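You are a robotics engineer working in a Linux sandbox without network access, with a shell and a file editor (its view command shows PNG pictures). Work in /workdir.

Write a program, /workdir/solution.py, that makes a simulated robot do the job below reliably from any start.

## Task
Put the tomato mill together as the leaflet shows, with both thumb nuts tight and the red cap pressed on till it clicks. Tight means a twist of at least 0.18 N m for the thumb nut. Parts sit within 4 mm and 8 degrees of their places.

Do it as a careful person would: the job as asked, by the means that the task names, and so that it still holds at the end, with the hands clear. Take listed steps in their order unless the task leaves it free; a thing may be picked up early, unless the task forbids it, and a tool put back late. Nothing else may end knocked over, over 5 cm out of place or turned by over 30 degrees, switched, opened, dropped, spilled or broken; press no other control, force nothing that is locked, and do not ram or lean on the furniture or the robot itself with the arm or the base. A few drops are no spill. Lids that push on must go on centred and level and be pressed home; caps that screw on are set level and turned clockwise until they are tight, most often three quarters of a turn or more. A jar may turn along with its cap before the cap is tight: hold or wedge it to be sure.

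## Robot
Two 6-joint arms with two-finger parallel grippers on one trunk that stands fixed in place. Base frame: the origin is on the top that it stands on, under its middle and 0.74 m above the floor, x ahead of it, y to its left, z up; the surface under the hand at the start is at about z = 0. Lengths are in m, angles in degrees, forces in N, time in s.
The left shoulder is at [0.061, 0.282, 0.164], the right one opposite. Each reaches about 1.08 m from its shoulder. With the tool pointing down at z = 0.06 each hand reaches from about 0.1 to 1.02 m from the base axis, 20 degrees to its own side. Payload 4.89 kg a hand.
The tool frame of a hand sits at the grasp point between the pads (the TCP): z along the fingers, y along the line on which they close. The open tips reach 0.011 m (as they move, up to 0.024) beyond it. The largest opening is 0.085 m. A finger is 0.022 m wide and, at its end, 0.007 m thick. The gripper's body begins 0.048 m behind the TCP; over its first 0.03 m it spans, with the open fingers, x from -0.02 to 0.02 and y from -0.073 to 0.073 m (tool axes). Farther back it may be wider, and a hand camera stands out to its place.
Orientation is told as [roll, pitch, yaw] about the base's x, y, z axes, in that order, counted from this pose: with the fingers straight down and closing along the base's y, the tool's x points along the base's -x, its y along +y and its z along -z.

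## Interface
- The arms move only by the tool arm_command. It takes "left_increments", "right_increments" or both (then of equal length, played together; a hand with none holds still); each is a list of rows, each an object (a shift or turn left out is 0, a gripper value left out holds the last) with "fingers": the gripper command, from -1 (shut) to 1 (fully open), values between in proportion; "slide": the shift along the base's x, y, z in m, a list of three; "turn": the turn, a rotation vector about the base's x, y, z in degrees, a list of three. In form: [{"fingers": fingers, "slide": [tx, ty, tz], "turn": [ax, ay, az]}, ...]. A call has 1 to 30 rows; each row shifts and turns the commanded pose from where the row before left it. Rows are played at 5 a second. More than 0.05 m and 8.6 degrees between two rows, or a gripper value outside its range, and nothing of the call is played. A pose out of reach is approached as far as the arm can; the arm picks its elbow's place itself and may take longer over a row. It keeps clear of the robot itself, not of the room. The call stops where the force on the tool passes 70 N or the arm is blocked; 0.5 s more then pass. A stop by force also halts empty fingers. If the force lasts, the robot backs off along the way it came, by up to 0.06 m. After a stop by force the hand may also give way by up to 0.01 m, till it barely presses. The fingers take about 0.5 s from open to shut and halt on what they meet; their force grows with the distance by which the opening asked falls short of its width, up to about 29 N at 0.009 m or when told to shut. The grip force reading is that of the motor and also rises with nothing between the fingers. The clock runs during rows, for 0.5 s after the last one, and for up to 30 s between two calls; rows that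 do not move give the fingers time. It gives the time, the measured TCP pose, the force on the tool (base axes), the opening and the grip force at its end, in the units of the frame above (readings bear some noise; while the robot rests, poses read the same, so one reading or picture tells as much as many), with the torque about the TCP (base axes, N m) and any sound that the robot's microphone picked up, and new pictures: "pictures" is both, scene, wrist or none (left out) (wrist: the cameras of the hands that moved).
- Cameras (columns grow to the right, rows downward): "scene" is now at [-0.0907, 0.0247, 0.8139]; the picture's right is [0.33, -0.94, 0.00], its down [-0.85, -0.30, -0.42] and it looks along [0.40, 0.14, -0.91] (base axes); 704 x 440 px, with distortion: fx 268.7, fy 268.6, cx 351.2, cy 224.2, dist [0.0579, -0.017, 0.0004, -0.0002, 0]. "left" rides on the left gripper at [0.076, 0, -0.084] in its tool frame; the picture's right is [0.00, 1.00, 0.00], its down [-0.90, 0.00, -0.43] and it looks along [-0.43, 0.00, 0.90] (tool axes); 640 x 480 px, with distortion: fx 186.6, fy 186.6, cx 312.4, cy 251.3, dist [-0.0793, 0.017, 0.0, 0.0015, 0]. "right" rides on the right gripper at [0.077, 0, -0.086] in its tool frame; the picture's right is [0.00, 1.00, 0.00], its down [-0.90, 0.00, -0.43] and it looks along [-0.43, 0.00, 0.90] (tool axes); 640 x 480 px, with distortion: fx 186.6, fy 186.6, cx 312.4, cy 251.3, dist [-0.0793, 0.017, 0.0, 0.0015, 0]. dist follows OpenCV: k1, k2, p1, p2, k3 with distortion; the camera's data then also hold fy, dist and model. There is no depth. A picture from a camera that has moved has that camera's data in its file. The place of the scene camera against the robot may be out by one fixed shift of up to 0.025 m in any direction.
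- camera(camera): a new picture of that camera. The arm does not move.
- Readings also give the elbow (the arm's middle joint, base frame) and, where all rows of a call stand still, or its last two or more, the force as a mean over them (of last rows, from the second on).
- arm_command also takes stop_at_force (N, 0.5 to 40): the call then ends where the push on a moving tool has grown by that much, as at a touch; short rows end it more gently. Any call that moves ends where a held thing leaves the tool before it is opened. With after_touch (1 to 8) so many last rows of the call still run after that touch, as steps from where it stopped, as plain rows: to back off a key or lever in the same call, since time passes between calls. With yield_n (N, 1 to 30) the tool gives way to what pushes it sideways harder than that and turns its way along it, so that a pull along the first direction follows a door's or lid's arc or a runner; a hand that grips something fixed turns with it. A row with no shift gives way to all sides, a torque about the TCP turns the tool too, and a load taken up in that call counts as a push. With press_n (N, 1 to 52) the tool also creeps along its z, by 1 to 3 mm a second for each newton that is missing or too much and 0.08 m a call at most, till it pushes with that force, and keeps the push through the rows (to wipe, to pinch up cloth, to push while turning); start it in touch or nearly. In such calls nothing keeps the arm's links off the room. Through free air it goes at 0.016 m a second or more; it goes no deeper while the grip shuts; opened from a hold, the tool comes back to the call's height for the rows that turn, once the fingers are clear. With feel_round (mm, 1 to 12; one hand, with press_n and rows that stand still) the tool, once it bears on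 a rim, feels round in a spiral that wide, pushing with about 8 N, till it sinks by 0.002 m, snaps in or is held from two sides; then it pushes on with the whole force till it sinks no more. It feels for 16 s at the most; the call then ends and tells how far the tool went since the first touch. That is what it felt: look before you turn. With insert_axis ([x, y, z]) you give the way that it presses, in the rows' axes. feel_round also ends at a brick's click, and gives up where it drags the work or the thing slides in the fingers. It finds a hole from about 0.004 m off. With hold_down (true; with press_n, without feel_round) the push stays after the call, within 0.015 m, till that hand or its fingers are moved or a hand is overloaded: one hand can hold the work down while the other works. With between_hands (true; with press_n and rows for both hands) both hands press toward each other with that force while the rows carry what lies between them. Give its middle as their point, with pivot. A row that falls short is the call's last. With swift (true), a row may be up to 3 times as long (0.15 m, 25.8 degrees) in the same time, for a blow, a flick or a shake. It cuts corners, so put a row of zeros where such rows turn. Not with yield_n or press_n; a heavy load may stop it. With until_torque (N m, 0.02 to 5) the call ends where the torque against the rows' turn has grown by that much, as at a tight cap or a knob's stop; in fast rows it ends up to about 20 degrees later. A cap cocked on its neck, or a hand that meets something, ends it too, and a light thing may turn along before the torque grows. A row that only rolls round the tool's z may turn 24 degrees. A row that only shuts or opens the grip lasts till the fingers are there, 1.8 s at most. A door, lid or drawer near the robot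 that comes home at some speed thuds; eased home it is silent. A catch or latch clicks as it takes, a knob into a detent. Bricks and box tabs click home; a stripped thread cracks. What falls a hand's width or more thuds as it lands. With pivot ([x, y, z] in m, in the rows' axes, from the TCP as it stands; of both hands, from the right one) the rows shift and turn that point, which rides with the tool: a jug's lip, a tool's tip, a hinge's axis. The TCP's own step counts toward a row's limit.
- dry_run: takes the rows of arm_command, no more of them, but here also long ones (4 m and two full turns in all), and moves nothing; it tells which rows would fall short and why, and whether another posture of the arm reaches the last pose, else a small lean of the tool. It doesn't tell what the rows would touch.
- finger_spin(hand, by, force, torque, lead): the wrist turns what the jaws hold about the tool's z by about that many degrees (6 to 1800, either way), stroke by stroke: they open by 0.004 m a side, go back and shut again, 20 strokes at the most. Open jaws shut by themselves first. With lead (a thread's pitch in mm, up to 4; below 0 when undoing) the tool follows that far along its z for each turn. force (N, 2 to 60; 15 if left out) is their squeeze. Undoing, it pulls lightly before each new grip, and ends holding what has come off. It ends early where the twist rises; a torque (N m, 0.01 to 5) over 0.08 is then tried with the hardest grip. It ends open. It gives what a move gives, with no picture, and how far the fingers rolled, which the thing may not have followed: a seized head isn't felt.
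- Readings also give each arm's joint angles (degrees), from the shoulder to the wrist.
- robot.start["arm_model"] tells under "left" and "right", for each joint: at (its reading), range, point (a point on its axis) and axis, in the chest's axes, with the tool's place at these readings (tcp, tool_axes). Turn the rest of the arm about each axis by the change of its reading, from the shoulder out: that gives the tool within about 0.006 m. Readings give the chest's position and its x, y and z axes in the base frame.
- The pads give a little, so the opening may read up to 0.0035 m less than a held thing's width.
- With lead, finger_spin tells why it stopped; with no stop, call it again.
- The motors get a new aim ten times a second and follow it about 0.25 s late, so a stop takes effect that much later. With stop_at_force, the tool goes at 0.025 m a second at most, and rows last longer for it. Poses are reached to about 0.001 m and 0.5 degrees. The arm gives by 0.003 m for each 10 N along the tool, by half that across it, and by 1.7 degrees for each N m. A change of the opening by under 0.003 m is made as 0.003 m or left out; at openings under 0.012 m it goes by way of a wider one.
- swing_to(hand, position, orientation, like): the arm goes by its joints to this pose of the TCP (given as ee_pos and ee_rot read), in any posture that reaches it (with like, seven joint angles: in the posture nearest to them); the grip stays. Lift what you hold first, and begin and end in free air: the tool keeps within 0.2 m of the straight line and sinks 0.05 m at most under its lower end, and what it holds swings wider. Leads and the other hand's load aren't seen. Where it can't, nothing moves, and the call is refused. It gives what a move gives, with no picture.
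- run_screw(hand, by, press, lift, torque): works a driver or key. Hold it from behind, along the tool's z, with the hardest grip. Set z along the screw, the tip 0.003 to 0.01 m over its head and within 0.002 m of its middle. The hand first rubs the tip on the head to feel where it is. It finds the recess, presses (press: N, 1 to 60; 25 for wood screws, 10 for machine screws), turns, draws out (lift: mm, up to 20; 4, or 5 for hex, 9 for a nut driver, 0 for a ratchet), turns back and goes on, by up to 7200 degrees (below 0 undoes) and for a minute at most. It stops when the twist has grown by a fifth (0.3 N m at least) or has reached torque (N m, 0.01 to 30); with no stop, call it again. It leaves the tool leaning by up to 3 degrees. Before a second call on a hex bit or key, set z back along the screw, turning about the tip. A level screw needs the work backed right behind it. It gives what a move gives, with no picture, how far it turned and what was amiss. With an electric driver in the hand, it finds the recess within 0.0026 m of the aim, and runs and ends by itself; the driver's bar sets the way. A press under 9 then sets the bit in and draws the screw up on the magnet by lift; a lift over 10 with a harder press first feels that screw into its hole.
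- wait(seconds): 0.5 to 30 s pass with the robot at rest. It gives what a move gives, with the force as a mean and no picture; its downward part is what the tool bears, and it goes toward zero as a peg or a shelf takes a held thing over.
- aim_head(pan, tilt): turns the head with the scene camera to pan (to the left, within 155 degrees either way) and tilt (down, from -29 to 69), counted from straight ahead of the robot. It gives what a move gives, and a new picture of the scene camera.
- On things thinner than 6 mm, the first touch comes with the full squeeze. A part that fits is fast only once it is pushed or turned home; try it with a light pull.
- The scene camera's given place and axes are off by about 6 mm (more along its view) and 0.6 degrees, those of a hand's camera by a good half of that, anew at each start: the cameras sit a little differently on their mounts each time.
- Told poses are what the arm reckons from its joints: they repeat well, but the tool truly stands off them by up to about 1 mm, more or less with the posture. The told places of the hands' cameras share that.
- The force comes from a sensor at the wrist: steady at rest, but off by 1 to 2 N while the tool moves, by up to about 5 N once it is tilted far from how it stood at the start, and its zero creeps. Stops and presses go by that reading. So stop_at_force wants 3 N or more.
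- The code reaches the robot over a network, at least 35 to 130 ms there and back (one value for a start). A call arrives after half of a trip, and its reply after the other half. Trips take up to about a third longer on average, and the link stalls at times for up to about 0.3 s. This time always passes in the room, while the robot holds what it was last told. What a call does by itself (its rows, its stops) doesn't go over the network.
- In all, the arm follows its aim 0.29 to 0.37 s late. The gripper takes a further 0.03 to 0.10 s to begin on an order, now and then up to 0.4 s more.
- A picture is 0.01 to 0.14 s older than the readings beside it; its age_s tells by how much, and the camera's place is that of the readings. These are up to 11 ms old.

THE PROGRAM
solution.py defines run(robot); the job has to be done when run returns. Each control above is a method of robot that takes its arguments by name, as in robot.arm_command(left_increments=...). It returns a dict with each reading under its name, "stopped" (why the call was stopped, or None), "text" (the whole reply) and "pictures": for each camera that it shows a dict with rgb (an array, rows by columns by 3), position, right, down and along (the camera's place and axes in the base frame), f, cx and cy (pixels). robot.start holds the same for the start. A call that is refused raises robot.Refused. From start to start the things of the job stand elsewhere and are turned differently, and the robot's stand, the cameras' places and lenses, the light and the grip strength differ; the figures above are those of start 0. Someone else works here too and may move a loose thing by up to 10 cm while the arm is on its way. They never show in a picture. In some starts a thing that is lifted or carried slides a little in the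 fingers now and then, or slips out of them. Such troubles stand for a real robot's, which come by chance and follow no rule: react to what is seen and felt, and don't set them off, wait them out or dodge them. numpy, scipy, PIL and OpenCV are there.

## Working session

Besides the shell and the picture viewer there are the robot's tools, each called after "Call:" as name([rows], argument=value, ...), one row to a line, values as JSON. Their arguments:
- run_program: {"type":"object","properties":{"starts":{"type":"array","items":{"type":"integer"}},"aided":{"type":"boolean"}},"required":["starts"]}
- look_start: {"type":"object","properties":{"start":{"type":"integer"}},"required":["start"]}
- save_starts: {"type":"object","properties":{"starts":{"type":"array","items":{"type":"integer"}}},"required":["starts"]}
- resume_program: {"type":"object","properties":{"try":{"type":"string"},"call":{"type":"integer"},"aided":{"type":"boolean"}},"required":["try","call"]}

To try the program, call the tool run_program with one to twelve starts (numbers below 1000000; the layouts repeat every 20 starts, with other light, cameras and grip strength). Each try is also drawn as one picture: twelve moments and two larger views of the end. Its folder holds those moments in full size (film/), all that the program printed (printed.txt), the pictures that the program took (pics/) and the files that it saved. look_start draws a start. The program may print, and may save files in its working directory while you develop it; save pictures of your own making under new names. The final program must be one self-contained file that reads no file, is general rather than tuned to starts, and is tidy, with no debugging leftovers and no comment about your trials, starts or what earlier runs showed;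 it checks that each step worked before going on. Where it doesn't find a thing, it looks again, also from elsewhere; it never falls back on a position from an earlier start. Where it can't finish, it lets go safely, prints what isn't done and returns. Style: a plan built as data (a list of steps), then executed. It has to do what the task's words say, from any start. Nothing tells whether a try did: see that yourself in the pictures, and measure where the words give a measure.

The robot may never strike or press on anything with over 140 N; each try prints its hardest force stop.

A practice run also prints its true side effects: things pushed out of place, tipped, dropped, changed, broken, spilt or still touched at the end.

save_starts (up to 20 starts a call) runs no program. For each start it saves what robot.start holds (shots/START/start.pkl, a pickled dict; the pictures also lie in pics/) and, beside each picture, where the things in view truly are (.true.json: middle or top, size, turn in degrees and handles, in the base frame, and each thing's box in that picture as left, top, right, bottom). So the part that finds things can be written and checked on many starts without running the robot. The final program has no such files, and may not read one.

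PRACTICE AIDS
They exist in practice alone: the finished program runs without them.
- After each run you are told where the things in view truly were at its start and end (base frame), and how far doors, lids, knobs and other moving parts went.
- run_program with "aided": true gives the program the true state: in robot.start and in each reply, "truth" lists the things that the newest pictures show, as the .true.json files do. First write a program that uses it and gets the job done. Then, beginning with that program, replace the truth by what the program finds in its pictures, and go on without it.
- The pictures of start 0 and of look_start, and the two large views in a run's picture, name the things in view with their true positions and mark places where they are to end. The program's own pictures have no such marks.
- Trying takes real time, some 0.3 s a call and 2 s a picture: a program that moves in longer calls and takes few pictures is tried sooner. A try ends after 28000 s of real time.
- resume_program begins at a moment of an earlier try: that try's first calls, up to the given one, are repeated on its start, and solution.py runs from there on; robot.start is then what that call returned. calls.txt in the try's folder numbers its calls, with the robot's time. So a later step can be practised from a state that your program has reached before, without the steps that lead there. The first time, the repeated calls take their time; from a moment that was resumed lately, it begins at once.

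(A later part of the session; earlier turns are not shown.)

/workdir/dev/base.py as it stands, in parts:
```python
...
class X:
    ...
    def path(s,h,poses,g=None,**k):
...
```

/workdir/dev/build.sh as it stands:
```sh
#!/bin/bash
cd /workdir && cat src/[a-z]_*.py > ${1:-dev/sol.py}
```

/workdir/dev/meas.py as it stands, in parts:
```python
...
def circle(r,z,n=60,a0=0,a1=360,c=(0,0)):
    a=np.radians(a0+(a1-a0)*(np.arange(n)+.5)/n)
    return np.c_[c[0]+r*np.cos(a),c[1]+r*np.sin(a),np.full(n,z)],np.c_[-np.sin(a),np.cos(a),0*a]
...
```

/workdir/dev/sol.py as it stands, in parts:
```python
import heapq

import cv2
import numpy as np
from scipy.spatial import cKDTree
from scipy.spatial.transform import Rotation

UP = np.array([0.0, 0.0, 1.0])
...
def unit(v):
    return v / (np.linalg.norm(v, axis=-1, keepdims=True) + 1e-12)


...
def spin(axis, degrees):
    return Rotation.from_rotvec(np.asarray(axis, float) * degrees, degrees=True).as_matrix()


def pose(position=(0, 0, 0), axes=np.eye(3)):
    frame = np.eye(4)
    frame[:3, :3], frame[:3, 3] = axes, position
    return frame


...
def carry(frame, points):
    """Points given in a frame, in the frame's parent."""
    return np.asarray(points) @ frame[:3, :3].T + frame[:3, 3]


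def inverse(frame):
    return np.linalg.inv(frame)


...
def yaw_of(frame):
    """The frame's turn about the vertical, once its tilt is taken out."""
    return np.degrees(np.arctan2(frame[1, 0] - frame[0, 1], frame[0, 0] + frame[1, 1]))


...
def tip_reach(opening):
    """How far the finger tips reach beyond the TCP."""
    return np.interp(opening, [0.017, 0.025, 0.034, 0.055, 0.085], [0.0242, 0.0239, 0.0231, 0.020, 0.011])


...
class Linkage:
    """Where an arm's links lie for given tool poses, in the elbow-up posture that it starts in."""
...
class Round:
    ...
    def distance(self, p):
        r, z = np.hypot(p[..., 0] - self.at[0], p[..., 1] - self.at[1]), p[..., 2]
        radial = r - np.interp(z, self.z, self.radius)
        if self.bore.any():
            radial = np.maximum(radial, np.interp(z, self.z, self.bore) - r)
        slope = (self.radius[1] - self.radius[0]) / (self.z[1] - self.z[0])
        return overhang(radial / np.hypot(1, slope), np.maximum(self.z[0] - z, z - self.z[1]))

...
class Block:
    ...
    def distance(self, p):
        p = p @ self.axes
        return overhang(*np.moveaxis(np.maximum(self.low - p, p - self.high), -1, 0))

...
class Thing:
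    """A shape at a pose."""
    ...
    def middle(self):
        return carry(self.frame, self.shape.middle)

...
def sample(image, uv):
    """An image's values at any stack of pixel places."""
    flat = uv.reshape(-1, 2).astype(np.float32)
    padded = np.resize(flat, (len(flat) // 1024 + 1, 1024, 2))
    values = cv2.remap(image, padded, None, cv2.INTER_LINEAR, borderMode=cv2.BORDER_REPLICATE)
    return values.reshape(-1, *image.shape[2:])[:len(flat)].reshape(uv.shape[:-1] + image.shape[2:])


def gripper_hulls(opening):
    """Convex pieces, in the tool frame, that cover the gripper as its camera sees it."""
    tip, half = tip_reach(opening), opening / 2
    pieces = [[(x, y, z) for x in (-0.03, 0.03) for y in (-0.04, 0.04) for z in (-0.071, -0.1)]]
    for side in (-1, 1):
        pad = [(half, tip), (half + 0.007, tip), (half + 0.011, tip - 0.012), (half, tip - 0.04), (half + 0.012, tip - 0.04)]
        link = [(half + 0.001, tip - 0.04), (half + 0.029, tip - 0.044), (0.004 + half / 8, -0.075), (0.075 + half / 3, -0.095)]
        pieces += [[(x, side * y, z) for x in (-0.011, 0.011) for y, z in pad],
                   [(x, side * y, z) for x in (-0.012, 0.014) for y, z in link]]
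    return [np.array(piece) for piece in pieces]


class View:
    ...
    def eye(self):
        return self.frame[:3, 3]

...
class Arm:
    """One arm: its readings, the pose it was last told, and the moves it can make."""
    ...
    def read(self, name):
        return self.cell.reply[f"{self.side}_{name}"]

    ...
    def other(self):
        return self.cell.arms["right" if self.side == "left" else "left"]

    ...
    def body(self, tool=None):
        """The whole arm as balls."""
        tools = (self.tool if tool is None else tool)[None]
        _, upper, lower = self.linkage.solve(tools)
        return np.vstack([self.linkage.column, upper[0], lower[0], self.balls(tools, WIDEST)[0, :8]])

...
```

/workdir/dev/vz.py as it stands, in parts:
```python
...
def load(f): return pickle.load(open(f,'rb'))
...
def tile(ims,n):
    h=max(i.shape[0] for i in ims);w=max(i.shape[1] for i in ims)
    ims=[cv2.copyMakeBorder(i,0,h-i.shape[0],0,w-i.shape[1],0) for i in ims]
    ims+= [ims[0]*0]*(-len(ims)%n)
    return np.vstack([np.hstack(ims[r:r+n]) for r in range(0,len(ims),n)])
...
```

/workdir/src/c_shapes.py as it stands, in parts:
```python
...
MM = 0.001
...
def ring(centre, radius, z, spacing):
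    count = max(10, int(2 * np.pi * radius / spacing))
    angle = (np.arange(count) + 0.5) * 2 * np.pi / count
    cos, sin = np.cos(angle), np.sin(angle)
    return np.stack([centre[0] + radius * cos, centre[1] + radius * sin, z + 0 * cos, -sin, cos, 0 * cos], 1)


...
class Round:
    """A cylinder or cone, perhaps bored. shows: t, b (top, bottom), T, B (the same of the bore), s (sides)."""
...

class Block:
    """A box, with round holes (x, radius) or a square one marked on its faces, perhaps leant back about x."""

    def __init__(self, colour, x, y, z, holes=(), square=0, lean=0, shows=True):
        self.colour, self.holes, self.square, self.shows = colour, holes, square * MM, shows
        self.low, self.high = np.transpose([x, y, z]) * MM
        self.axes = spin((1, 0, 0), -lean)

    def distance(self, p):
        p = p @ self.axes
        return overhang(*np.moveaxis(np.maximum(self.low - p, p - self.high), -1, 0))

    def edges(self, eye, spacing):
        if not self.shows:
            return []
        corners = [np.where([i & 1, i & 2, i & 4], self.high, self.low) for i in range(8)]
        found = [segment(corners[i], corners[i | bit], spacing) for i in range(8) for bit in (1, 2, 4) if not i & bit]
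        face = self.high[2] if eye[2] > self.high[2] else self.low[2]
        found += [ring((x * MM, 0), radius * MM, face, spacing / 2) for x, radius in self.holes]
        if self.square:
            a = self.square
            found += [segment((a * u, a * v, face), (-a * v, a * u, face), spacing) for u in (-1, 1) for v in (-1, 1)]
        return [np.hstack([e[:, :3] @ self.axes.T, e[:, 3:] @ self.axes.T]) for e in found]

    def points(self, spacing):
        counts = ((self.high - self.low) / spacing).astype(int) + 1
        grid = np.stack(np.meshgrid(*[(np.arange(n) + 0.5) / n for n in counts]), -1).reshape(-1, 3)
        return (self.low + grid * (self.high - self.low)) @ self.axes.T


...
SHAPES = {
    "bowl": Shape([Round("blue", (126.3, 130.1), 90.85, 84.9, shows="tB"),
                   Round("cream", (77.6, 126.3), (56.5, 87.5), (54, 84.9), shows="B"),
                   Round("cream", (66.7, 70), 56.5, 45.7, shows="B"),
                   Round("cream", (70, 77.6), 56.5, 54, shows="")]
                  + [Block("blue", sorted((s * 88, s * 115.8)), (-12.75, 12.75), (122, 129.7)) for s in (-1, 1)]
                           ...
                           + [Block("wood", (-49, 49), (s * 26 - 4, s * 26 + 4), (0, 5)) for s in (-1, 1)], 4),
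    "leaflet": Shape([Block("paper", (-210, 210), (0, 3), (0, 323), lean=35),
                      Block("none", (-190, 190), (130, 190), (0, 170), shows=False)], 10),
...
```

View /workdir/v/a.png

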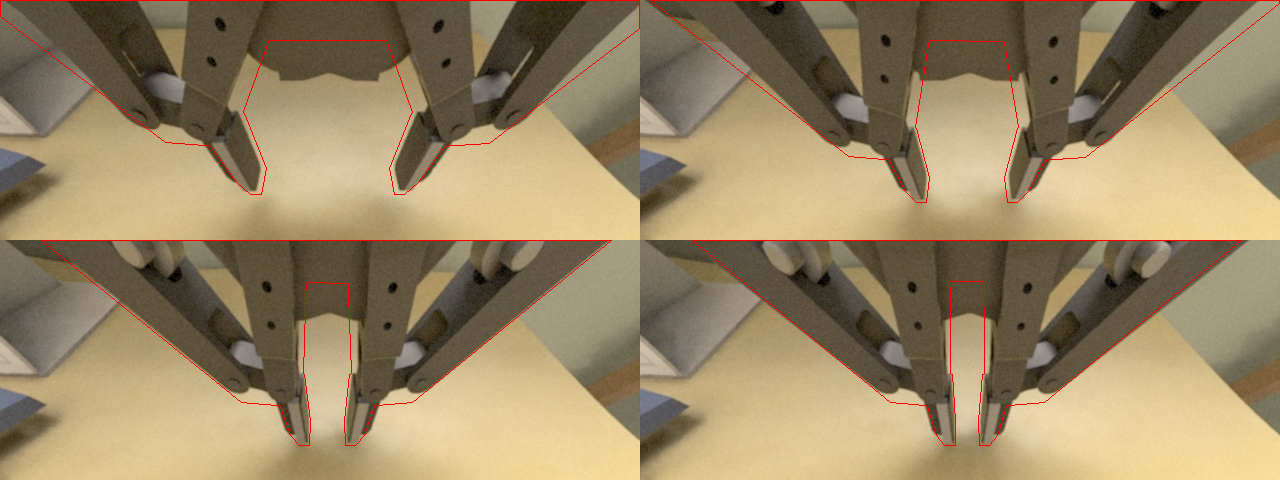

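```bash
cd /workdir && cat > src/d_view.py <<'E'


# ---------------------------------------------------------------- pictures

TABLE_COLOUR = np.array([1.0, 0.84, 0.42], np.float32)


def sample(image, uv):
    """An image's values at any stack of pixel places."""
    flat = uv.reshape(-1, 2).astype(np.float32)
    padded = np.resize(flat, (len(flat) // 1024 + 1, 1024, 2))
    values = cv2.remap(image, padded, None, cv2.INTER_LINEAR, borderMode=cv2.BORDER_REPLICATE)
    return values.reshape(-1, *image.shape[2:])[:len(flat)].reshape(uv.shape[:-1] + image.shape[2:])


def blur(image, sigma):
    return cv2.GaussianBlur(image, (0, 0), sigma)


def balanced(rgb):
    """The picture with light and colour cast taken out, going by the yellow table."""
    pixels = blur(rgb, 2)[::4, ::4].reshape(-1, 3) + 1
    red, green, blue = pixels.T
    yellow = np.where((green < red * 1.02) & (green > red * 0.68) & (red > np.median(red) * 0.7), 1 - blue / green, 0)
    return rgb * TABLE_COLOUR / np.median(pixels[yellow >= np.percentile(yellow, 95) - 0.1], axis=0)


def gripper_hulls(opening):
    """Convex pieces, in the tool frame, that cover the gripper as its camera sees it."""
    tip, half = tip_reach(opening), opening / 2
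    pieces = [[(x, y, z) for x in (-0.03, 0.03) for y in (-0.04, 0.04) for z in (-0.059, -0.1)]]
    for side in (-1, 1):
        pad = [(half, tip), (half + 0.007, tip), (half + 0.013, tip - 0.012), (half, tip - 0.04), (half + 0.014, tip - 0.04)]
        link = [(half + 0.001, tip - 0.04), (half + 0.03, tip - 0.044), (0.004 + half / 8, -0.075), (0.08 + half / 4, -0.095)]
        pieces += [[(x, side * y, z) for x in (-0.011, 0.011) for y, z in pad],
                   [(x, side * y, z) for x in (-0.012, 0.014) for y, z in link]]
    return [np.array(piece) for piece in pieces]


class View:
    """A picture of a hand's camera, with the hand's pose and the robot's balls when it was taken."""

    def __init__(self, picture, tool, opening, robot, mount):
        self.rgb = balanced(picture["rgb"].astype(np.float32))
        self.lens = picture["f"], picture["fy"], picture["cx"], picture["cy"], picture["dist"]
        self.told = pose(picture["position"], np.transpose([picture["right"], picture["down"], picture["along"]]))
        self.tool, self.opening, self.robot = tool, opening, robot
        self.set_mount(mount)

    def set_mount(self, mount):
        """Correct the camera's told place, and mark the pixels that the gripper leaves free."""
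        self.frame = self.told @ mount
        self.eye = self.frame[:3, 3]
        self.free = np.zeros(self.rgb.shape[:2], np.float32)
        self.free[4:-4, 4:-4] = 1
        for piece in gripper_hulls(self.opening):
            cv2.fillConvexPoly(self.free, cv2.convexHull(self.project(carry(self.tool, piece)).astype(np.int32)), 0)
        self.free = cv2.erode(self.free, np.ones((3, 3)))

    def project(self, points, frame=None):
        frame = self.frame if frame is None else frame
        local = (points - frame[:3, 3]) @ frame[:3, :3]
        depth = np.maximum(local[..., 2], 1e-3)
        x, y = np.clip(local[..., 0] / depth, -9, 9), np.clip(local[..., 1] / depth, -9, 9)
        fx, fy, cx, cy, (k1, k2, p1, p2, _) = self.lens
        r2 = np.minimum(x * x + y * y, 6)
        bulge = 1 + r2 * (k1 + k2 * r2)
        return np.stack([fx * (x * bulge + 2 * p1 * x * y + p2 * (r2 + 2 * x * x)) + cx,
                         fy * (y * bulge + 2 * p2 * x * y + p1 * (r2 + 2 * y * y)) + cy], -1)

    def shows(self, points, things):
        """Which points lie in the picture with neither the robot nor one of the things before them."""
        shown = sample(self.free, self.project(points)) > 0.99
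        rays, lengths = unit(self.eye - points), np.linalg.norm(self.eye - points, axis=1)

        def chord(centres, radii):
            offset = centres - points[:, None]
            nearest = (offset * rays[:, None]).sum(-1)
            half = np.sqrt(np.maximum(radii ** 2 - (offset ** 2).sum(-1) + nearest ** 2, 0))
            return np.maximum(nearest - half, 0.0012), np.minimum(nearest + half, lengths[:, None])

        shown &= np.greater_equal(*chord(self.robot[:, :3], self.robot[:, 3])).all(1)
        for thing in things:
            gone, end = np.squeeze(chord(thing.middle[None], thing.shape.extent), -1)
            for _ in range(40):
                live = np.flatnonzero(shown & (gone < end))
                if not len(live):
                    break
                apart = thing.distance(points[live] + rays[live] * gone[live, None])
                shown[live[apart < -0.0002]] = False
                gone[live] += np.maximum(apart, 0) + 0.001
        return shown

    def outline(self, thing, things=None):
        """The thing's edge points in its own frame, their pixels and normals; given things, only those shown."""
        edges = thing.shape.edges(carry(inverse(thing.frame), self.eye))
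        if things is not None:
            edges = edges[self.shows(carry(thing.frame, edges[:, :3]), [thing, *things])]
        return edges

    def trace(self, frame, edges):
        """Where edge points fall in the picture, and the edges' normals there."""
        uv = self.project(carry(frame, edges[:, :3]))
        along = unit(self.project(carry(frame, edges[:, :3] + edges[:, 3:] * 1e-4)) - uv)
        return uv, along[:, ::-1] * (-1, 1)

    def nearest_edges(self, uv, normals, radius):
        """For each pixel place, how far along its normal the likeliest edge lies, and how strong it is."""
        steps = np.arange(-radius - 2, radius + 2.01, 0.25)
        line = uv[:, None] + normals[:, None] * steps[:, None]
        profile = sum(sample(self.rgb, line + normals[:, None, ::-1] * (-k, k)) for k in (-1, 0, 1)) / 3
        slope = np.linalg.norm(gaussian_filter1d(profile, 2.5, axis=1, order=1), axis=2) * 4
        before, here, after = slope[:, 7:-9], slope[:, 8:-8], slope[:, 9:-7]
        merit = np.sqrt(here) * (here >= before) * (here > after) * np.exp(-0.85 * (steps[8:-8] / radius) ** 2)
        best = np.arange(len(uv)), merit.argmax(1)
        bend = np.minimum(before[best] - 2 * here[best] + after[best], -1e-9)
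        return steps[8:-8][best[1]] + 0.125 * (before[best] - after[best]) / bend, here[best] * (merit[best] > 0)

    @cached_property
    def grain(self):
        """At each pixel, the direction across the edge there as a doubled angle; short where there is no edge."""
        smooth = blur(self.rgb, 0.7)
        du, dv = cv2.Sobel(smooth, -1, 1, 0, scale=1 / 8), cv2.Sobel(smooth, -1, 0, 1, scale=1 / 8)
        uu, vv, uv = (blur(product.sum(2), 0.9) for product in (du * du, dv * dv, du * dv))
        return np.dstack([uu - vv, 2 * uv]) / (uu + vv + 0.03 ** 2)[..., None]

    def agreement(self, uv, normals):
        """From -1 to 1: how well the picture has an edge of that direction at each place."""
        doubled = np.stack([normals[:, 0] ** 2 - normals[:, 1] ** 2, 2 * normals[:, 0] * normals[:, 1]], -1)
        return (sample(self.grain, uv) * doubled).sum(-1)


def nudged(frame, step):
    """A frame shifted (m) and turned (degrees) along its own axes."""
    return frame @ pose(step[:3], spin(step[3:], 1))


def settle_on(misfit, spread, start, scale):
    """Robust least squares, each unknown held near zero within its spread. Also gives how sure each then is."""
    free = np.flatnonzero(spread)
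    x, probes = start.copy(), np.diag(spread * 1e-3)[free]
    for _ in range(4):
        error = misfit(x)
        slopes = np.stack([misfit(x + probe) - error for probe in probes], 1) * 1e3
        weighted = slopes.T / (1 + (error / scale) ** 2) / (2 * scale) ** 2
        doubt = np.linalg.inv(weighted @ slopes + np.eye(len(free)))
        x[free] -= spread[free] * (doubt @ (weighted @ error + x[free] / spread[free]))
    sure = np.zeros(len(x))
    sure[free] = spread[free] * np.sqrt(np.diag(doubt))
    return x, sure


def fit(views, thing, spread, things=(), radii=(4, 2.5, 1.5, 1.5), about=None, mount=np.zeros(6)):
    """Move a thing till its edges lie on those in the views; with `mount`, the views' camera too.

    spread: how far it may be off along and about each axis of the frame `about` (else its own), in m and degrees.
    Gives the thing as fitted and the change to the camera's mount.
    """
    about = thing.frame if about is None else about
    within = inverse(about) @ thing.frame
    x, outlines = np.zeros(12), []
    for turn, radius in enumerate(radii):
        now = Thing(thing.kind, nudged(about, x[:6]) @ within)
        if turn % 2 == 0:
            outlines = [(view, view.outline(now, things)) for view in views]
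        matches = []
        for view, edges in outlines:
            if len(edges):
                uv, normals = view.trace(now.frame, edges, nudged(view.frame, x[6:]))
                offsets, strength = view.nearest_edges(uv, normals, radius)
                real = strength > 0.02
                matches.append((view, edges[real, :3], (uv + normals * offsets[:, None])[real], normals[real]))
        if not matches:
            return thing, np.eye(4)

        def misfit(trial):
            frame = nudged(about, trial[:6]) @ within
            return np.concatenate([((view.project(carry(frame, points), nudged(view.frame, trial[6:])) - uv) * normals).sum(1)
                                   for view, points, uv, normals in matches])

        x, sure = settle_on(misfit, np.r_[spread, mount], x, max(0.35, radius / 5))
    found = Thing(thing.kind, nudged(about, x[:6]) @ within)
    found.sure = sure
    return found, nudged(np.eye(4), x[6:])
E
python3 - <<'E'
s=open('/workdir/src/d_view.py').read()
s=s.replace('''    def trace(self, frame, edges):
        """Where edge points fall in the picture, and the edges' normals there."""
        uv = self.project(carry(frame, edges[:, :3]))
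        along = unit(self.project(carry(frame, edges[:, :3] + edges[:, 3:] * 1e-4)) - uv)''','''    def trace(self, frame, edges, camera=None):
        """Where edge points fall in the picture, and the edges' normals there."""
        uv = self.project(carry(frame, edges[:, :3]), camera)
        along = unit(self.project(carry(frame, edges[:, :3] + edges[:, 3:] * 1e-4), camera) - uv)''')
open('/workdir/src/d_view.py','w').write(s)
s=open('/workdir/src/a_head.py').read()
s=s.replace('import heapq\n','import heapq\nfrom functools import cached_property\n').replace('from scipy.spatial import cKDTree\n','from scipy.ndimage import gaussian_filter1d\n')
open('/workdir/src/a_head.py','w').write(s)
E
cat > dev/data.py <<'E'
import os;os.environ['OMP_NUM_THREADS']='1'
import sys,time;sys.path.insert(0,'/workdir/dev')
from vz import *
from sol import *
import sol
NAMES={'sieve plate':'sieve','mill paddle':'paddle','coil spring':'spring','mill bridge':'bridge','mill crank':'crank','thumb nut':'nut','crank cap':'cap','mill bowl':'bowl','paddle holder':'paddle holder','bridge holder':'bridge holder','leaflet':'leaflet'}
START=load('/workdir/shots/0/start.pkl')
class FakeCell:
    def __init__(s,read):
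        s.reply={**START,**read};s.arms={h:Arm(s,h) for h in('left','right')}
def mkview(d,mount=np.eye(4)):
    c=FakeCell(d['read']);a=c.arms[d['cam']]
    v=View(d['pic'],a.tool,a.read('opening'),np.vstack([a.body()[:-12],a.other.body(),Linkage.MAST]),mount);v.side=d['cam'];v.raw=d['pic']['rgb'];return v
def truth_thing(t):
    k=NAMES[t['name']];c=np.array(t['centre'],float);R=spin(UP,t['yaw']);c[2]=0
    if k=='leaflet': c-=R[:,1]*0.0965
    if k=='bridge holder': R=spin(UP,t['yaw']+90)
    if k=='bridge': c[2]=0.012
    if k=='crank': c-=R[:,0]*0.034
    th=Thing(k,pose(c,R));th.t=t;return th
def run_data(run):
    ds=[load(f) for f in sorted(glob.glob(f'/workdir/runs/{run}/s0*.pkl'))]
    T={}
    for d in ds:
        for t in d['truth'] or []: T[(t['name'],tuple(np.round(t['centre'],2)))]=t
    return [mkview(d) for d in ds if d['cam']!='scene'],[truth_thing(t) for t in T.values()]
def show(v,th,things=(),size=320,margin=12,extra=()):
    e=v.outline(th,things);al=v.project(carry(th.frame,th.shape.cloud))
    al=np.clip(al,0,(640,480));lo=al.min(0)-margin;hi=al.max(0)+margin;c=(lo+hi)/2;k=size/max(hi-lo)
    M=np.array([[-k,0,size/2+k*c[0]],[0,-k,size/2+k*c[1]]])
    im=cv2.warpAffine(np.clip(v.rgb[...,::-1]*190,0,255).astype(np.uint8),M,(size,size),flags=cv2.INTER_CUBIC)
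    for t,col in [(th,(0,255,0))]+[(x,(255,0,255)) for x in extra]:
        e=v.outline(t,[o for o in [*things,th,*extra] if o is not t])
        if len(e):
            for u in (v.project(carry(t.frame,e[:,:3]))@M[:,:2].T+M[:,2]): cv2.circle(im,(int(u[0]*16),int(u[1]*16)),14,col,-1,cv2.LINE_AA,4)
    return im
RUNS=['009_start33']+[os.path.basename(p) for p in sorted(glob.glob('/workdir/runs/010_*'))]
def calib(vs,bowl):
    for radii in((10,7,5,3),(3,2,1.5,1.5)):
        bowl,m=fit(vs,bowl,[.02,.02,0,0,0,5],radii=radii,mount=[.005,.005,.005,.6,.6,.6])
        for v in vs: v.set_mount(inverse(v.told)@v.frame@m)
    return bowl,inverse(vs[0].told)@vs[0].frame
E
cat > dev/t_cal.py <<'E'
from data import *
np.set_printoptions(precision=2,suppress=True,linewidth=160)
ims=[]
for run in RUNS:
    vs,T=run_data(run);B=[t for t in T if t.kind=='bowl'][0]
    for h in('left','right'):
        w=[v for v in vs if v.side==h];t0=time.time()
        b,m=calib(w[-3:],B)
        print(run,h,(b.frame[:3,3]-B.frame[:3,3])*1000,'%.2f'%yaw_of(b.frame),m[:3,3]*1000,Rotation.from_matrix(m[:3,:3]).as_rotvec(degrees=True),b.sure[[0,1,6,7,8]]*1000,b.sure[9:],'%.2fs'%(time.time()-t0))
    if len(ims)<6: ims+=[show(v,b,size=420) for v in w[-3:]]
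cv2.imwrite('/workdir/v/a.png',tile(ims,3))
E
dev/build.sh; cd dev; python3 t_cal.py
```

```text
009_start33 left [-0.19  0.25  0.  ] -90.06 [-2.26  0.76  3.36] [-0.24 -0.09  0.05] [0.03 0.03 0.52 0.24 0.06] [0.06 0.26 0.53] 0.27s
009_start33 right [ 0.12 -0.17  0.  ] -90.38 [ 0.15 -0.02 -2.64] [ 0.2  -0.21 -0.06] [0.03 0.03 0.57 0.25 0.06] [0.06 0.26 0.53] 0.26s
010_start20 left [-0.54  0.22  0.  ] -89.97 [ 2.28  3.04 -7.16] [-0.09  0.09 -0.05] [0.03 0.03 0.57 0.24 0.06] [0.06 0.27 0.53] 0.26s
010_start20 right [-0.57 -0.31  0.  ] -90.18 [ 1.18  0.57 -3.62] [-0.2  -0.11  0.17] [0.04 0.03 0.55 0.25 0.06] [0.06 0.26 0.53] 0.25s
010_start27 left [ 0.8  -0.31  0.  ] -90.04 [1.44 2.31 4.1 ] [-0.45  0.01  0.1 ] [0.03 0.03 0.5  0.23 0.06] [0.06 0.26 0.54] 0.26s
010_start27 right [-0.41  0.03  0.  ] -90.15 [-2.12  1.13 -0.88] [-0.17 -0.19 -0.01] [0.03 0.03 0.55 0.24 0.06] [0.06 0.27 0.53] 0.26s
010_start29 left [-0.12  0.28  0.  ] -90.07 [ 1.19 -1.82 -2.9 ] [-0.39  0.03 -0.13] [0.03 0.03 0.58 0.23 0.05] [0.06 0.27 0.53] 0.27s
010_start29 right [0.27 0.19 0.  ] -89.90 [-1.84 -2.31  4.28] [-0.44  0.03  0.1 ] [0.03 0.03 0.53 0.23 0.05] [0.06 0.26 0.53] 0.25s
010_start31 left [2.13 2.41 0.  ] -93.18 [-0.14  1.9  -4.44] [-0.   -0.22 -0.39] [4.86 4.88 4.85 4.38 2.09] [0.1  0.04 0.03] 0.20s
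010_start31 right [-0.04 -0.72  0.  ] -93.18 [-2.3   0.94 -2.58] [-0.3   0.07 -0.34] [0.21 0.2  0.24 0.42 0.2 ] [0.08 0.02 0.03] 0.26s
010_start34 left [-0.13 -0.46  0.  ] -90.25 [ 1.02 -3.06 -2.68] [-0.07  0.28  0.12] [0.04 0.03 0.59 0.24 0.06] [0.06 0.26 0.54] 0.25s
010_start34 right [ 0.48 -0.42  0.  ] -89.83 [-2.67 -2.22  3.96] [-0.33  0.15  0.19] [0.03 0.03 0.55 0.22 0.05] [0.06 0.26 0.53] 0.26s
010_start35 left [0.8 0.2 0. ] -89.98 [-3.96 -1.51  3.62] [-0.42  0.26  0.2 ] [0.04 0.03 0.54 0.24 0.06] [0.06 0.27 0.53] 0.26s
010_start35 right [-0.63  0.1   0.  ] -90.04 [ 1.38 -2.16 -1.36] [0.13 0.28 0.13] [0.03 0.03 0.58 0.24 0.05] [0.06 0.26 0.53] 0.26s
010_start36 left [0.01 0.02 0.  ] -89.69 [-1.34 -2.01 -1.41] [-0.24  0.03  0.06] [0.03 0.03 0.57 0.23 0.05] [0.06 0.26 0.53] 0.27s
010_start36 right [ 0.58 -0.21  0.  ] -90.05 [-3.07  1.83  5.92] [-0.25  0.08  0.11] [0.04 0.03 0.51 0.23 0.06] [0.06 0.26 0.53] 0.26s
010_start39 left [-0.11  0.13  0.  ] -89.82 [ 0.31 -0.   -1.44] [-0.28  0.26  0.07] [0.03 0.03 0.57 0.23 0.06] [0.06 0.27 0.53] 0.26s
010_start39 right [-0.05 -0.18  0.  ] -89.80 [-2.63  3.59  1.75] [ 0.02 -0.08  0.02] [0.03 0.03 0.51 0.24 0.06] [0.06 0.26 0.54] 0.26s
```

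View /workdir/v/a.png

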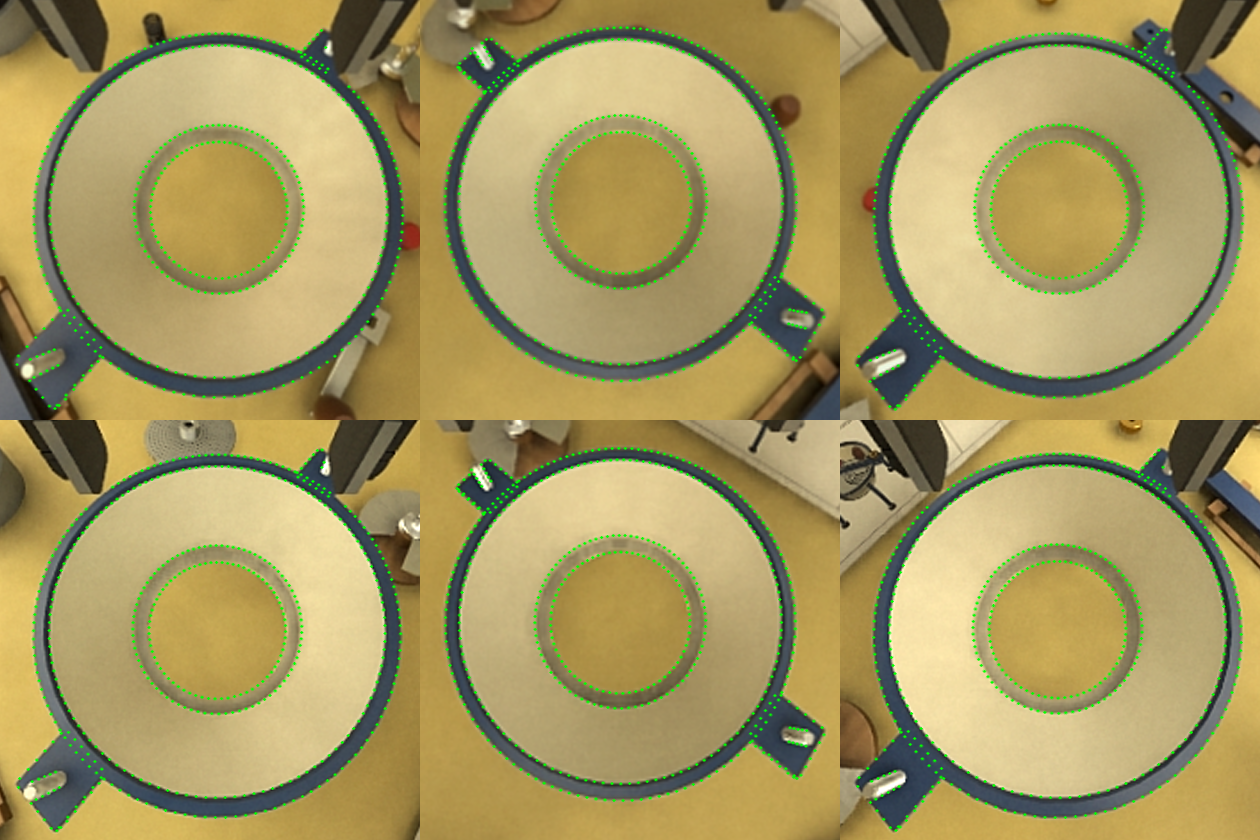

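```bash
cd /workdir && python3 - <<'E'
s=open('/workdir/src/c_shapes.py').read()
s=s.replace('''class Block:''','''class Hoop:
    """A ring of round wire about the z axis."""

    def __init__(self, colour, z, radius, wire):
        self.colour, self.z, self.radius, self.wire = colour, z * MM, radius * MM, wire * MM

    def distance(self, p):
        return np.hypot(np.hypot(p[..., 0], p[..., 1]) - self.radius, p[..., 2] - self.z) - self.wire

    def edges(self, eye, spacing):
        core = ring((0, 0), self.radius, self.z, spacing)
        aside = np.hstack([unit(np.cross(core[:, 3:], eye - core[:, :3])) * self.wire, 0 * core[:, 3:]])
        return [core + aside, core - aside]

    def points(self, spacing):
        return ring((0, 0), self.radius, self.z, spacing)[:, :3]


class Block:''')
s=s.replace('''Round("blue", (126.3, 130.1), 90.85, 84.9, shows="tB"),
                   Round("cream", (77.6, 126.3), (56.5, 87.5), (54, 84.9), shows="B"),''','''Hoop("blue", 128.2, 87.9, 3.5),
                   Round("cream", (77.6, 126.3), (56.5, 87.5), (54, 85.2), shows="B"),''')
open('/workdir/src/c_shapes.py','w').write(s)
E
dev/build.sh; cd dev; cat > t_geo.py <<'E'
from data import *
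from scipy.optimize import minimize
np.set_printoptions(precision=2,suppress=True,linewidth=160)
# residual offsets of each bowl curve after calibration
sets=[]
for run in RUNS:
    if '31' in run: continue
    vs,T=run_data(run);B=[t for t in T if t.kind=='bowl'][0]
    for h in('left','right'):
        w=[v for v in vs if v.side==h][-3:];b,m=calib(w,B);sets.append((w,b,m,B))
print('mean mount',np.mean([m[:3,3] for w,b,m,B in sets],0)*1000,np.mean([Rotation.from_matrix(m[:3,:3]).as_rotvec(degrees=True) for w,b,m,B in sets],0))
print('rms xy',np.std([(b.frame[:2,3]-B.frame[:2,3])*1000 for w,b,m,B in sets],0), 'yaw',np.std([yaw_of(b.frame) for w,b,m,B in sets]))
S=SHAPES['bowl']
for si,so in enumerate(S.solids[:3]):
  for ci in range(2 if si==0 else 1):
    rows=[]
    for w,b,m,B in sets:
        for v in w:
            e=so.edges(carry(inverse(b.frame),v.eye),S.spacing)[ci];e=e[v.shows(carry(b.frame,e[:,:3]),[b])]
            uv,n=v.trace(b.frame,e);o,st=v.nearest_edges(uv,n,2)
            rad=np.c_[unit(e[:,:2]),np.zeros(len(e))]
            J=np.stack([((v.project(carry(b.frame,e[:,:3]+d*1e-3))-uv)*n).sum(1) for d in(rad,UP)],1)
            rows.append(np.c_[J,o][(st>.02)&(abs(o)<1)])
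    A=np.vstack(rows);x=np.linalg.lstsq(A[:,:2],A[:,2],rcond=None)[0];print(si,ci,'dr,dz',x,'res',np.std(A[:,2]-A[:,:2]@x),np.mean(A[:,2]))
E
python3 t_geo.py
cat > t_fit.py <<'E'
from data import *
np.set_printoptions(precision=1,suppress=True,linewidth=160)
ims=[]
for run in RUNS[2:4]:
    vs,T=run_data(run);B=[t for t in T if t.kind=='bowl'][0]
    for h in('left','right'):
        w=[v for v in vs if v.side==h];b,m=calib(w[-3:],B)
        for v in w: v.set_mount(m)
    for t in T:
        if t.kind in('leaflet','paddle holder','bridge holder'):
            if run==RUNS[2]: print(t.t)
            others=[o for o in T if o is not t and o.kind!='paddle']
            w=sorted(vs,key=lambda v:-len(v.outline(t,others))/np.linalg.norm(v.eye-t.middle))
            ims+=[show(v,t,others,size=320) for v in w[:2]]
cv2.imwrite('/workdir/v/a.png',tile(ims,4))
E
python3 t_fit.py
```

```text
mean mount [-0.69 -0.    0.17] [-0.18  0.05  0.06]
rms xy [0.45 0.25] yaw 0.1643818379127114
0 0 dr,dz [-0.26  0.35] res 0.21014202938916157 -0.10349114711257551
0 1 dr,dz [ 0.21 -0.24] res 0.1600023659871866 0.10302111596730394
1 0 dr,dz [-0.46  0.88] res 0.3428535699635573 -0.22484647381112985
2 0 dr,dz [ 0.23 -0.9 ] res 0.37151386006277354 0.05293284366589871
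{'name': 'paddle holder', 'centre': [0.457, 0.205, 0.014], 'size': [0.09, 0.09, 0.028], 'yaw': -107.0, 'tilt': 0, 'foot_top_z': [0.0, 0.028]}
{'name': 'bridge holder', 'centre': [0.385, -0.186, 0.006], 'size': [0.06, 0.122, 0.012], 'yaw': -74.0, 'tilt': 0, 'foot_top_z': [0.0, 0.012]}
{'name': 'leaflet', 'centre': [0.688, -0.063, 0.133], 'size': [0.42, 0.193, 0.265], 'yaw': -88.0, 'tilt': 0, 'foot_top_z': [0.0, 0.265]}
```

View /workdir/v/a.png

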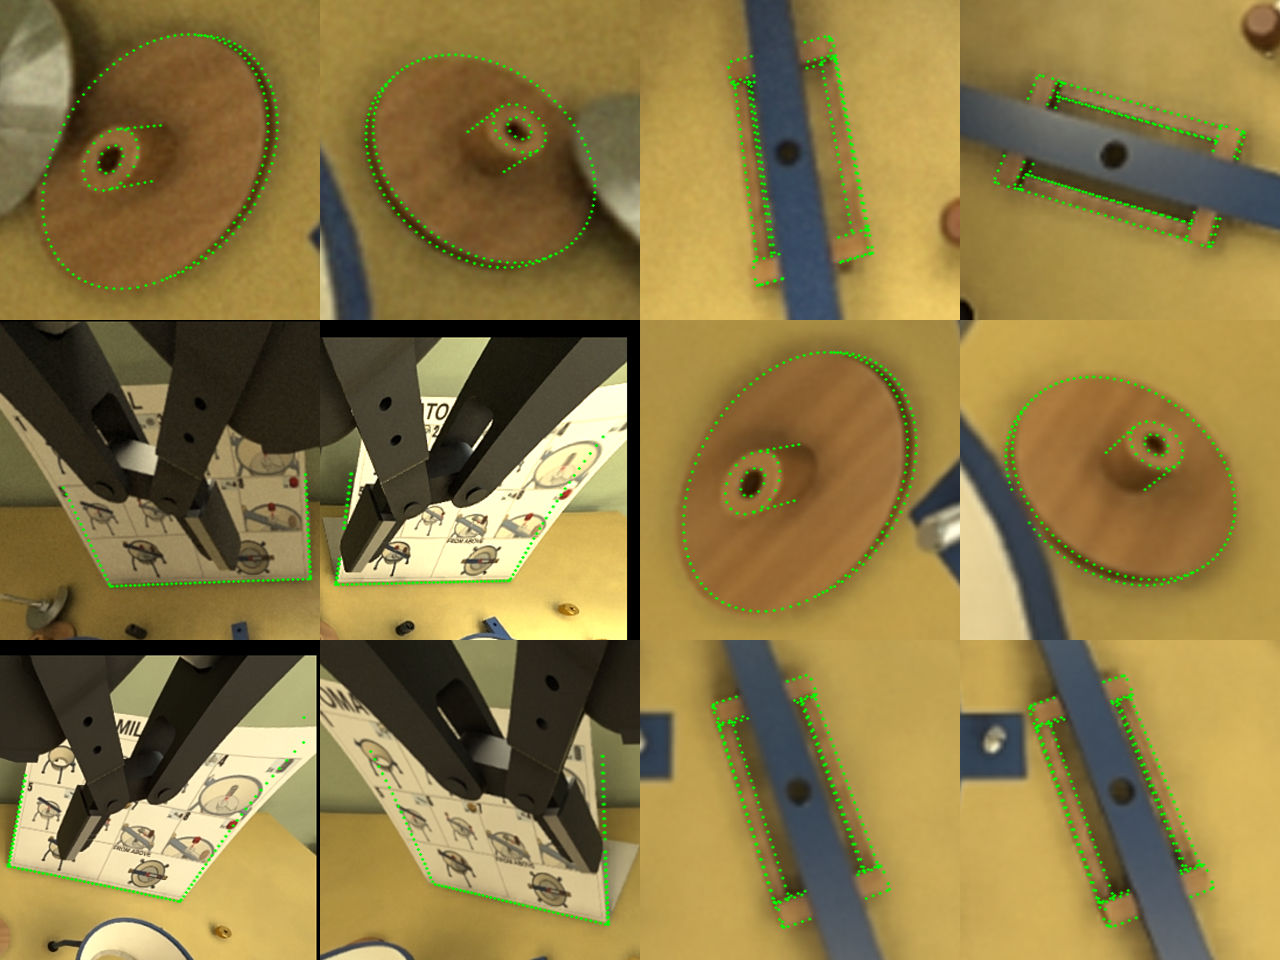

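```bash
cd /workdir && python3 - <<'E'
s=open('/workdir/src/c_shapes.py').read()
s=s.replace('Hoop("blue", 128.2, 87.9, 3.5)','Hoop("blue", 128.2, 87.9, 3.4)')
s=s.replace('Round("cream", (77.6, 126.3), (56.5, 87.5), (54, 85.2), shows="B")','Round("cream", (77.6, 126.3), (56.5, 87.5), (53.8, 85.2), shows="B")')
s=s.replace('Round("cream", (70, 77.6), 56.5, 54, shows="")','Round("cream", (70, 77.6), 56.5, 53.8, shows="")')
s=s.replace('''Block("paper", (-210, 210), (0, 3), (0, 323), lean=35)''','''Block("paper", (-210, 210), (0, 3), (0, 280), lean=20)''')
open('/workdir/src/c_shapes.py','w').write(s)
E
dev/build.sh; cd dev; cat >> data.py <<'E'
def prepared(run):
    f=f'/workdir/runs/{run}/prep.pkl'
    vs,T=run_data(run);B=[t for t in T if t.kind=='bowl'][0]
    for h in('left','right'):
        w=[v for v in vs if v.side==h];b,m=calib(w[-3:],B)
        for v in w: v.set_mount(m)
    return vs,T
E
cat > t_col.py <<'E'
from data import *
np.set_printoptions(precision=2,suppress=True,linewidth=160)
C={}
for run in RUNS:
    if '31' in run: continue
    vs,T=prepared(run)
    L=[t for t in T if t.kind=='leaflet'][0]
    l,_=fit(vs,L,[.003,.005,0,10,0,1],radii=(12,8,5,3,2,2))
    d=inverse(L.frame)@l.frame;print(run,d[:3,3]*1000,Rotation.from_matrix(d[:3,:3]).as_rotvec(degrees=True))
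    for t in T:
        if t.kind in('paddle',): continue
        others=[o for o in T if o is not t]
        for v in vs:
            P=carry(t.frame,t.shape.cloud[::max(1,len(t.shape.cloud)//200)]);col=t.shape.colours[::max(1,len(t.shape.cloud)//200)]
            ok=v.shows(P,others)
            if t.kind in('bowl','leaflet'): ok&=v.shows(P+unit(v.eye-P)*0.005,[t])
            c=sample(blur(v.rgb,.7),v.project(P))
            for k in set(col[ok]): C.setdefault((t.kind,k),[]).append(c[ok&(col==k)])
    for v in vs:
        P=np.c_[np.random.uniform(.05,.55,400),np.random.uniform(-.5,.5,400),np.zeros(400)]
        ok=v.shows(P,T)&(np.min([t.distance(P) for t in T],0)>.012);C.setdefault(('table',''),[]).append(sample(blur(v.rgb,.7),v.project(P[ok])))
for k,c in C.items():
    c=np.vstack(c)+.02;f=np.c_[np.log(c[:,0]/c[:,1]),np.log(c[:,2]/c[:,1]),np.log(c[:,1])]
    print(k[0],str(k[1]),len(c),*[np.percentile(f[:,i],[5,25,50,75,95]) for i in range(3)])
E
python3 t_col.py
```

```text
009_start33 [0.42 4.19 0.  ] [-7.05  0.   -0.62]
010_start20 [-0.01  1.86  0.  ] [-7.66 -0.   -0.47]
010_start27 [-0.38  4.17  0.  ] [-7.56  0.   -0.3 ]
010_start29 [0.05 3.11 0.  ] [-8.01  0.    0.37]
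010_start34 [ 1.73  3.84 -0.  ] [-7.47  0.    0.59]
010_start35 [-1.29  3.19  0.  ] [-7.25 -0.   -0.43]
010_start36 [-1.21  4.69  0.  ] [-6.81  0.   -0.06]
010_start39 [-1.49  3.31  0.  ] [-7.21 -0.   -0.36]
sieve steel 18550 [0.04 0.06 0.07 0.08 0.11] [-0.36 -0.29 -0.25 -0.23 -0.19] [-0.84 -0.6  -0.45 -0.27  0.17]
spring black 7418 [0.07 0.11 0.15 0.17 0.21] [-0.67 -0.55 -0.43 -0.31 -0.21] [-2.14 -1.57 -1.31 -1.08 -0.74]
bridge blue 16846 [-0.24 -0.17 -0.11 -0.05  0.02] [-0.08  0.04  0.12  0.18  0.25] [-1.11 -0.89 -0.73 -0.54 -0.1 ]
crank wood 7482 [0.29 0.4  0.46 0.49 0.53] [-0.9  -0.81 -0.73 -0.56 -0.4 ] [-1.42 -1.2  -0.98 -0.74 -0.46]
crank steel 3651 [0.03 0.06 0.09 0.17 0.48] [-0.83 -0.47 -0.31 -0.24 -0.18] [-1.24 -0.66 -0.31 -0.04  0.17]
nut brass 23709 [0.02 0.21 0.26 0.3  0.39] [-1.47 -1.03 -0.91 -0.81 -0.27] [-0.8  -0.52 -0.34 -0.08  0.22]
cap red 15530 [0.63 0.9  1.05 1.17 1.29] [-0.82 -0.61 -0.45 -0.36 -0.26] [-1.62 -1.35 -1.22 -1.07 -0.81]
paddle holder wood 10840 [0.1  0.3  0.33 0.35 0.4 ] [-0.77 -0.67 -0.63 -0.57 -0.26] [-1.14 -0.8  -0.64 -0.52 -0.24]
bowl blue 1166 [-0.22 -0.13 -0.06  0.09  0.17] [-0.62 -0.29  0.05  0.14  0.23] [-1.49 -1.04 -0.85 -0.56 -0.17]
bowl cream 4915 [-0.03  0.07  0.09  0.11  0.12] [-0.39 -0.35 -0.32 -0.29 -0.04] [-0.82 -0.22 -0.05  0.11  0.3 ]
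bowl steel 277 [-0.02  0.02  0.04  0.06  0.11] [-0.35 -0.24 -0.18 -0.14 -0.08] [-0.52 -0.31 -0.12  0.1   0.29]
bridge holder wood 5401 [0.13 0.23 0.26 0.28 0.32] [-0.66 -0.57 -0.51 -0.42 -0.18] [-0.92 -0.61 -0.48 -0.33 -0.08]
leaflet paper 3767 [0.07 0.09 0.1  0.11 0.13] [-0.37 -0.32 -0.29 -0.27 -0.24] [-0.52 -0.26 -0.12 -0.    0.14]
table  18088 [0.08 0.15 0.17 0.18 0.19] [-0.73 -0.7  -0.66 -0.62 -0.52] [-0.43 -0.24 -0.14 -0.01  0.32]
```

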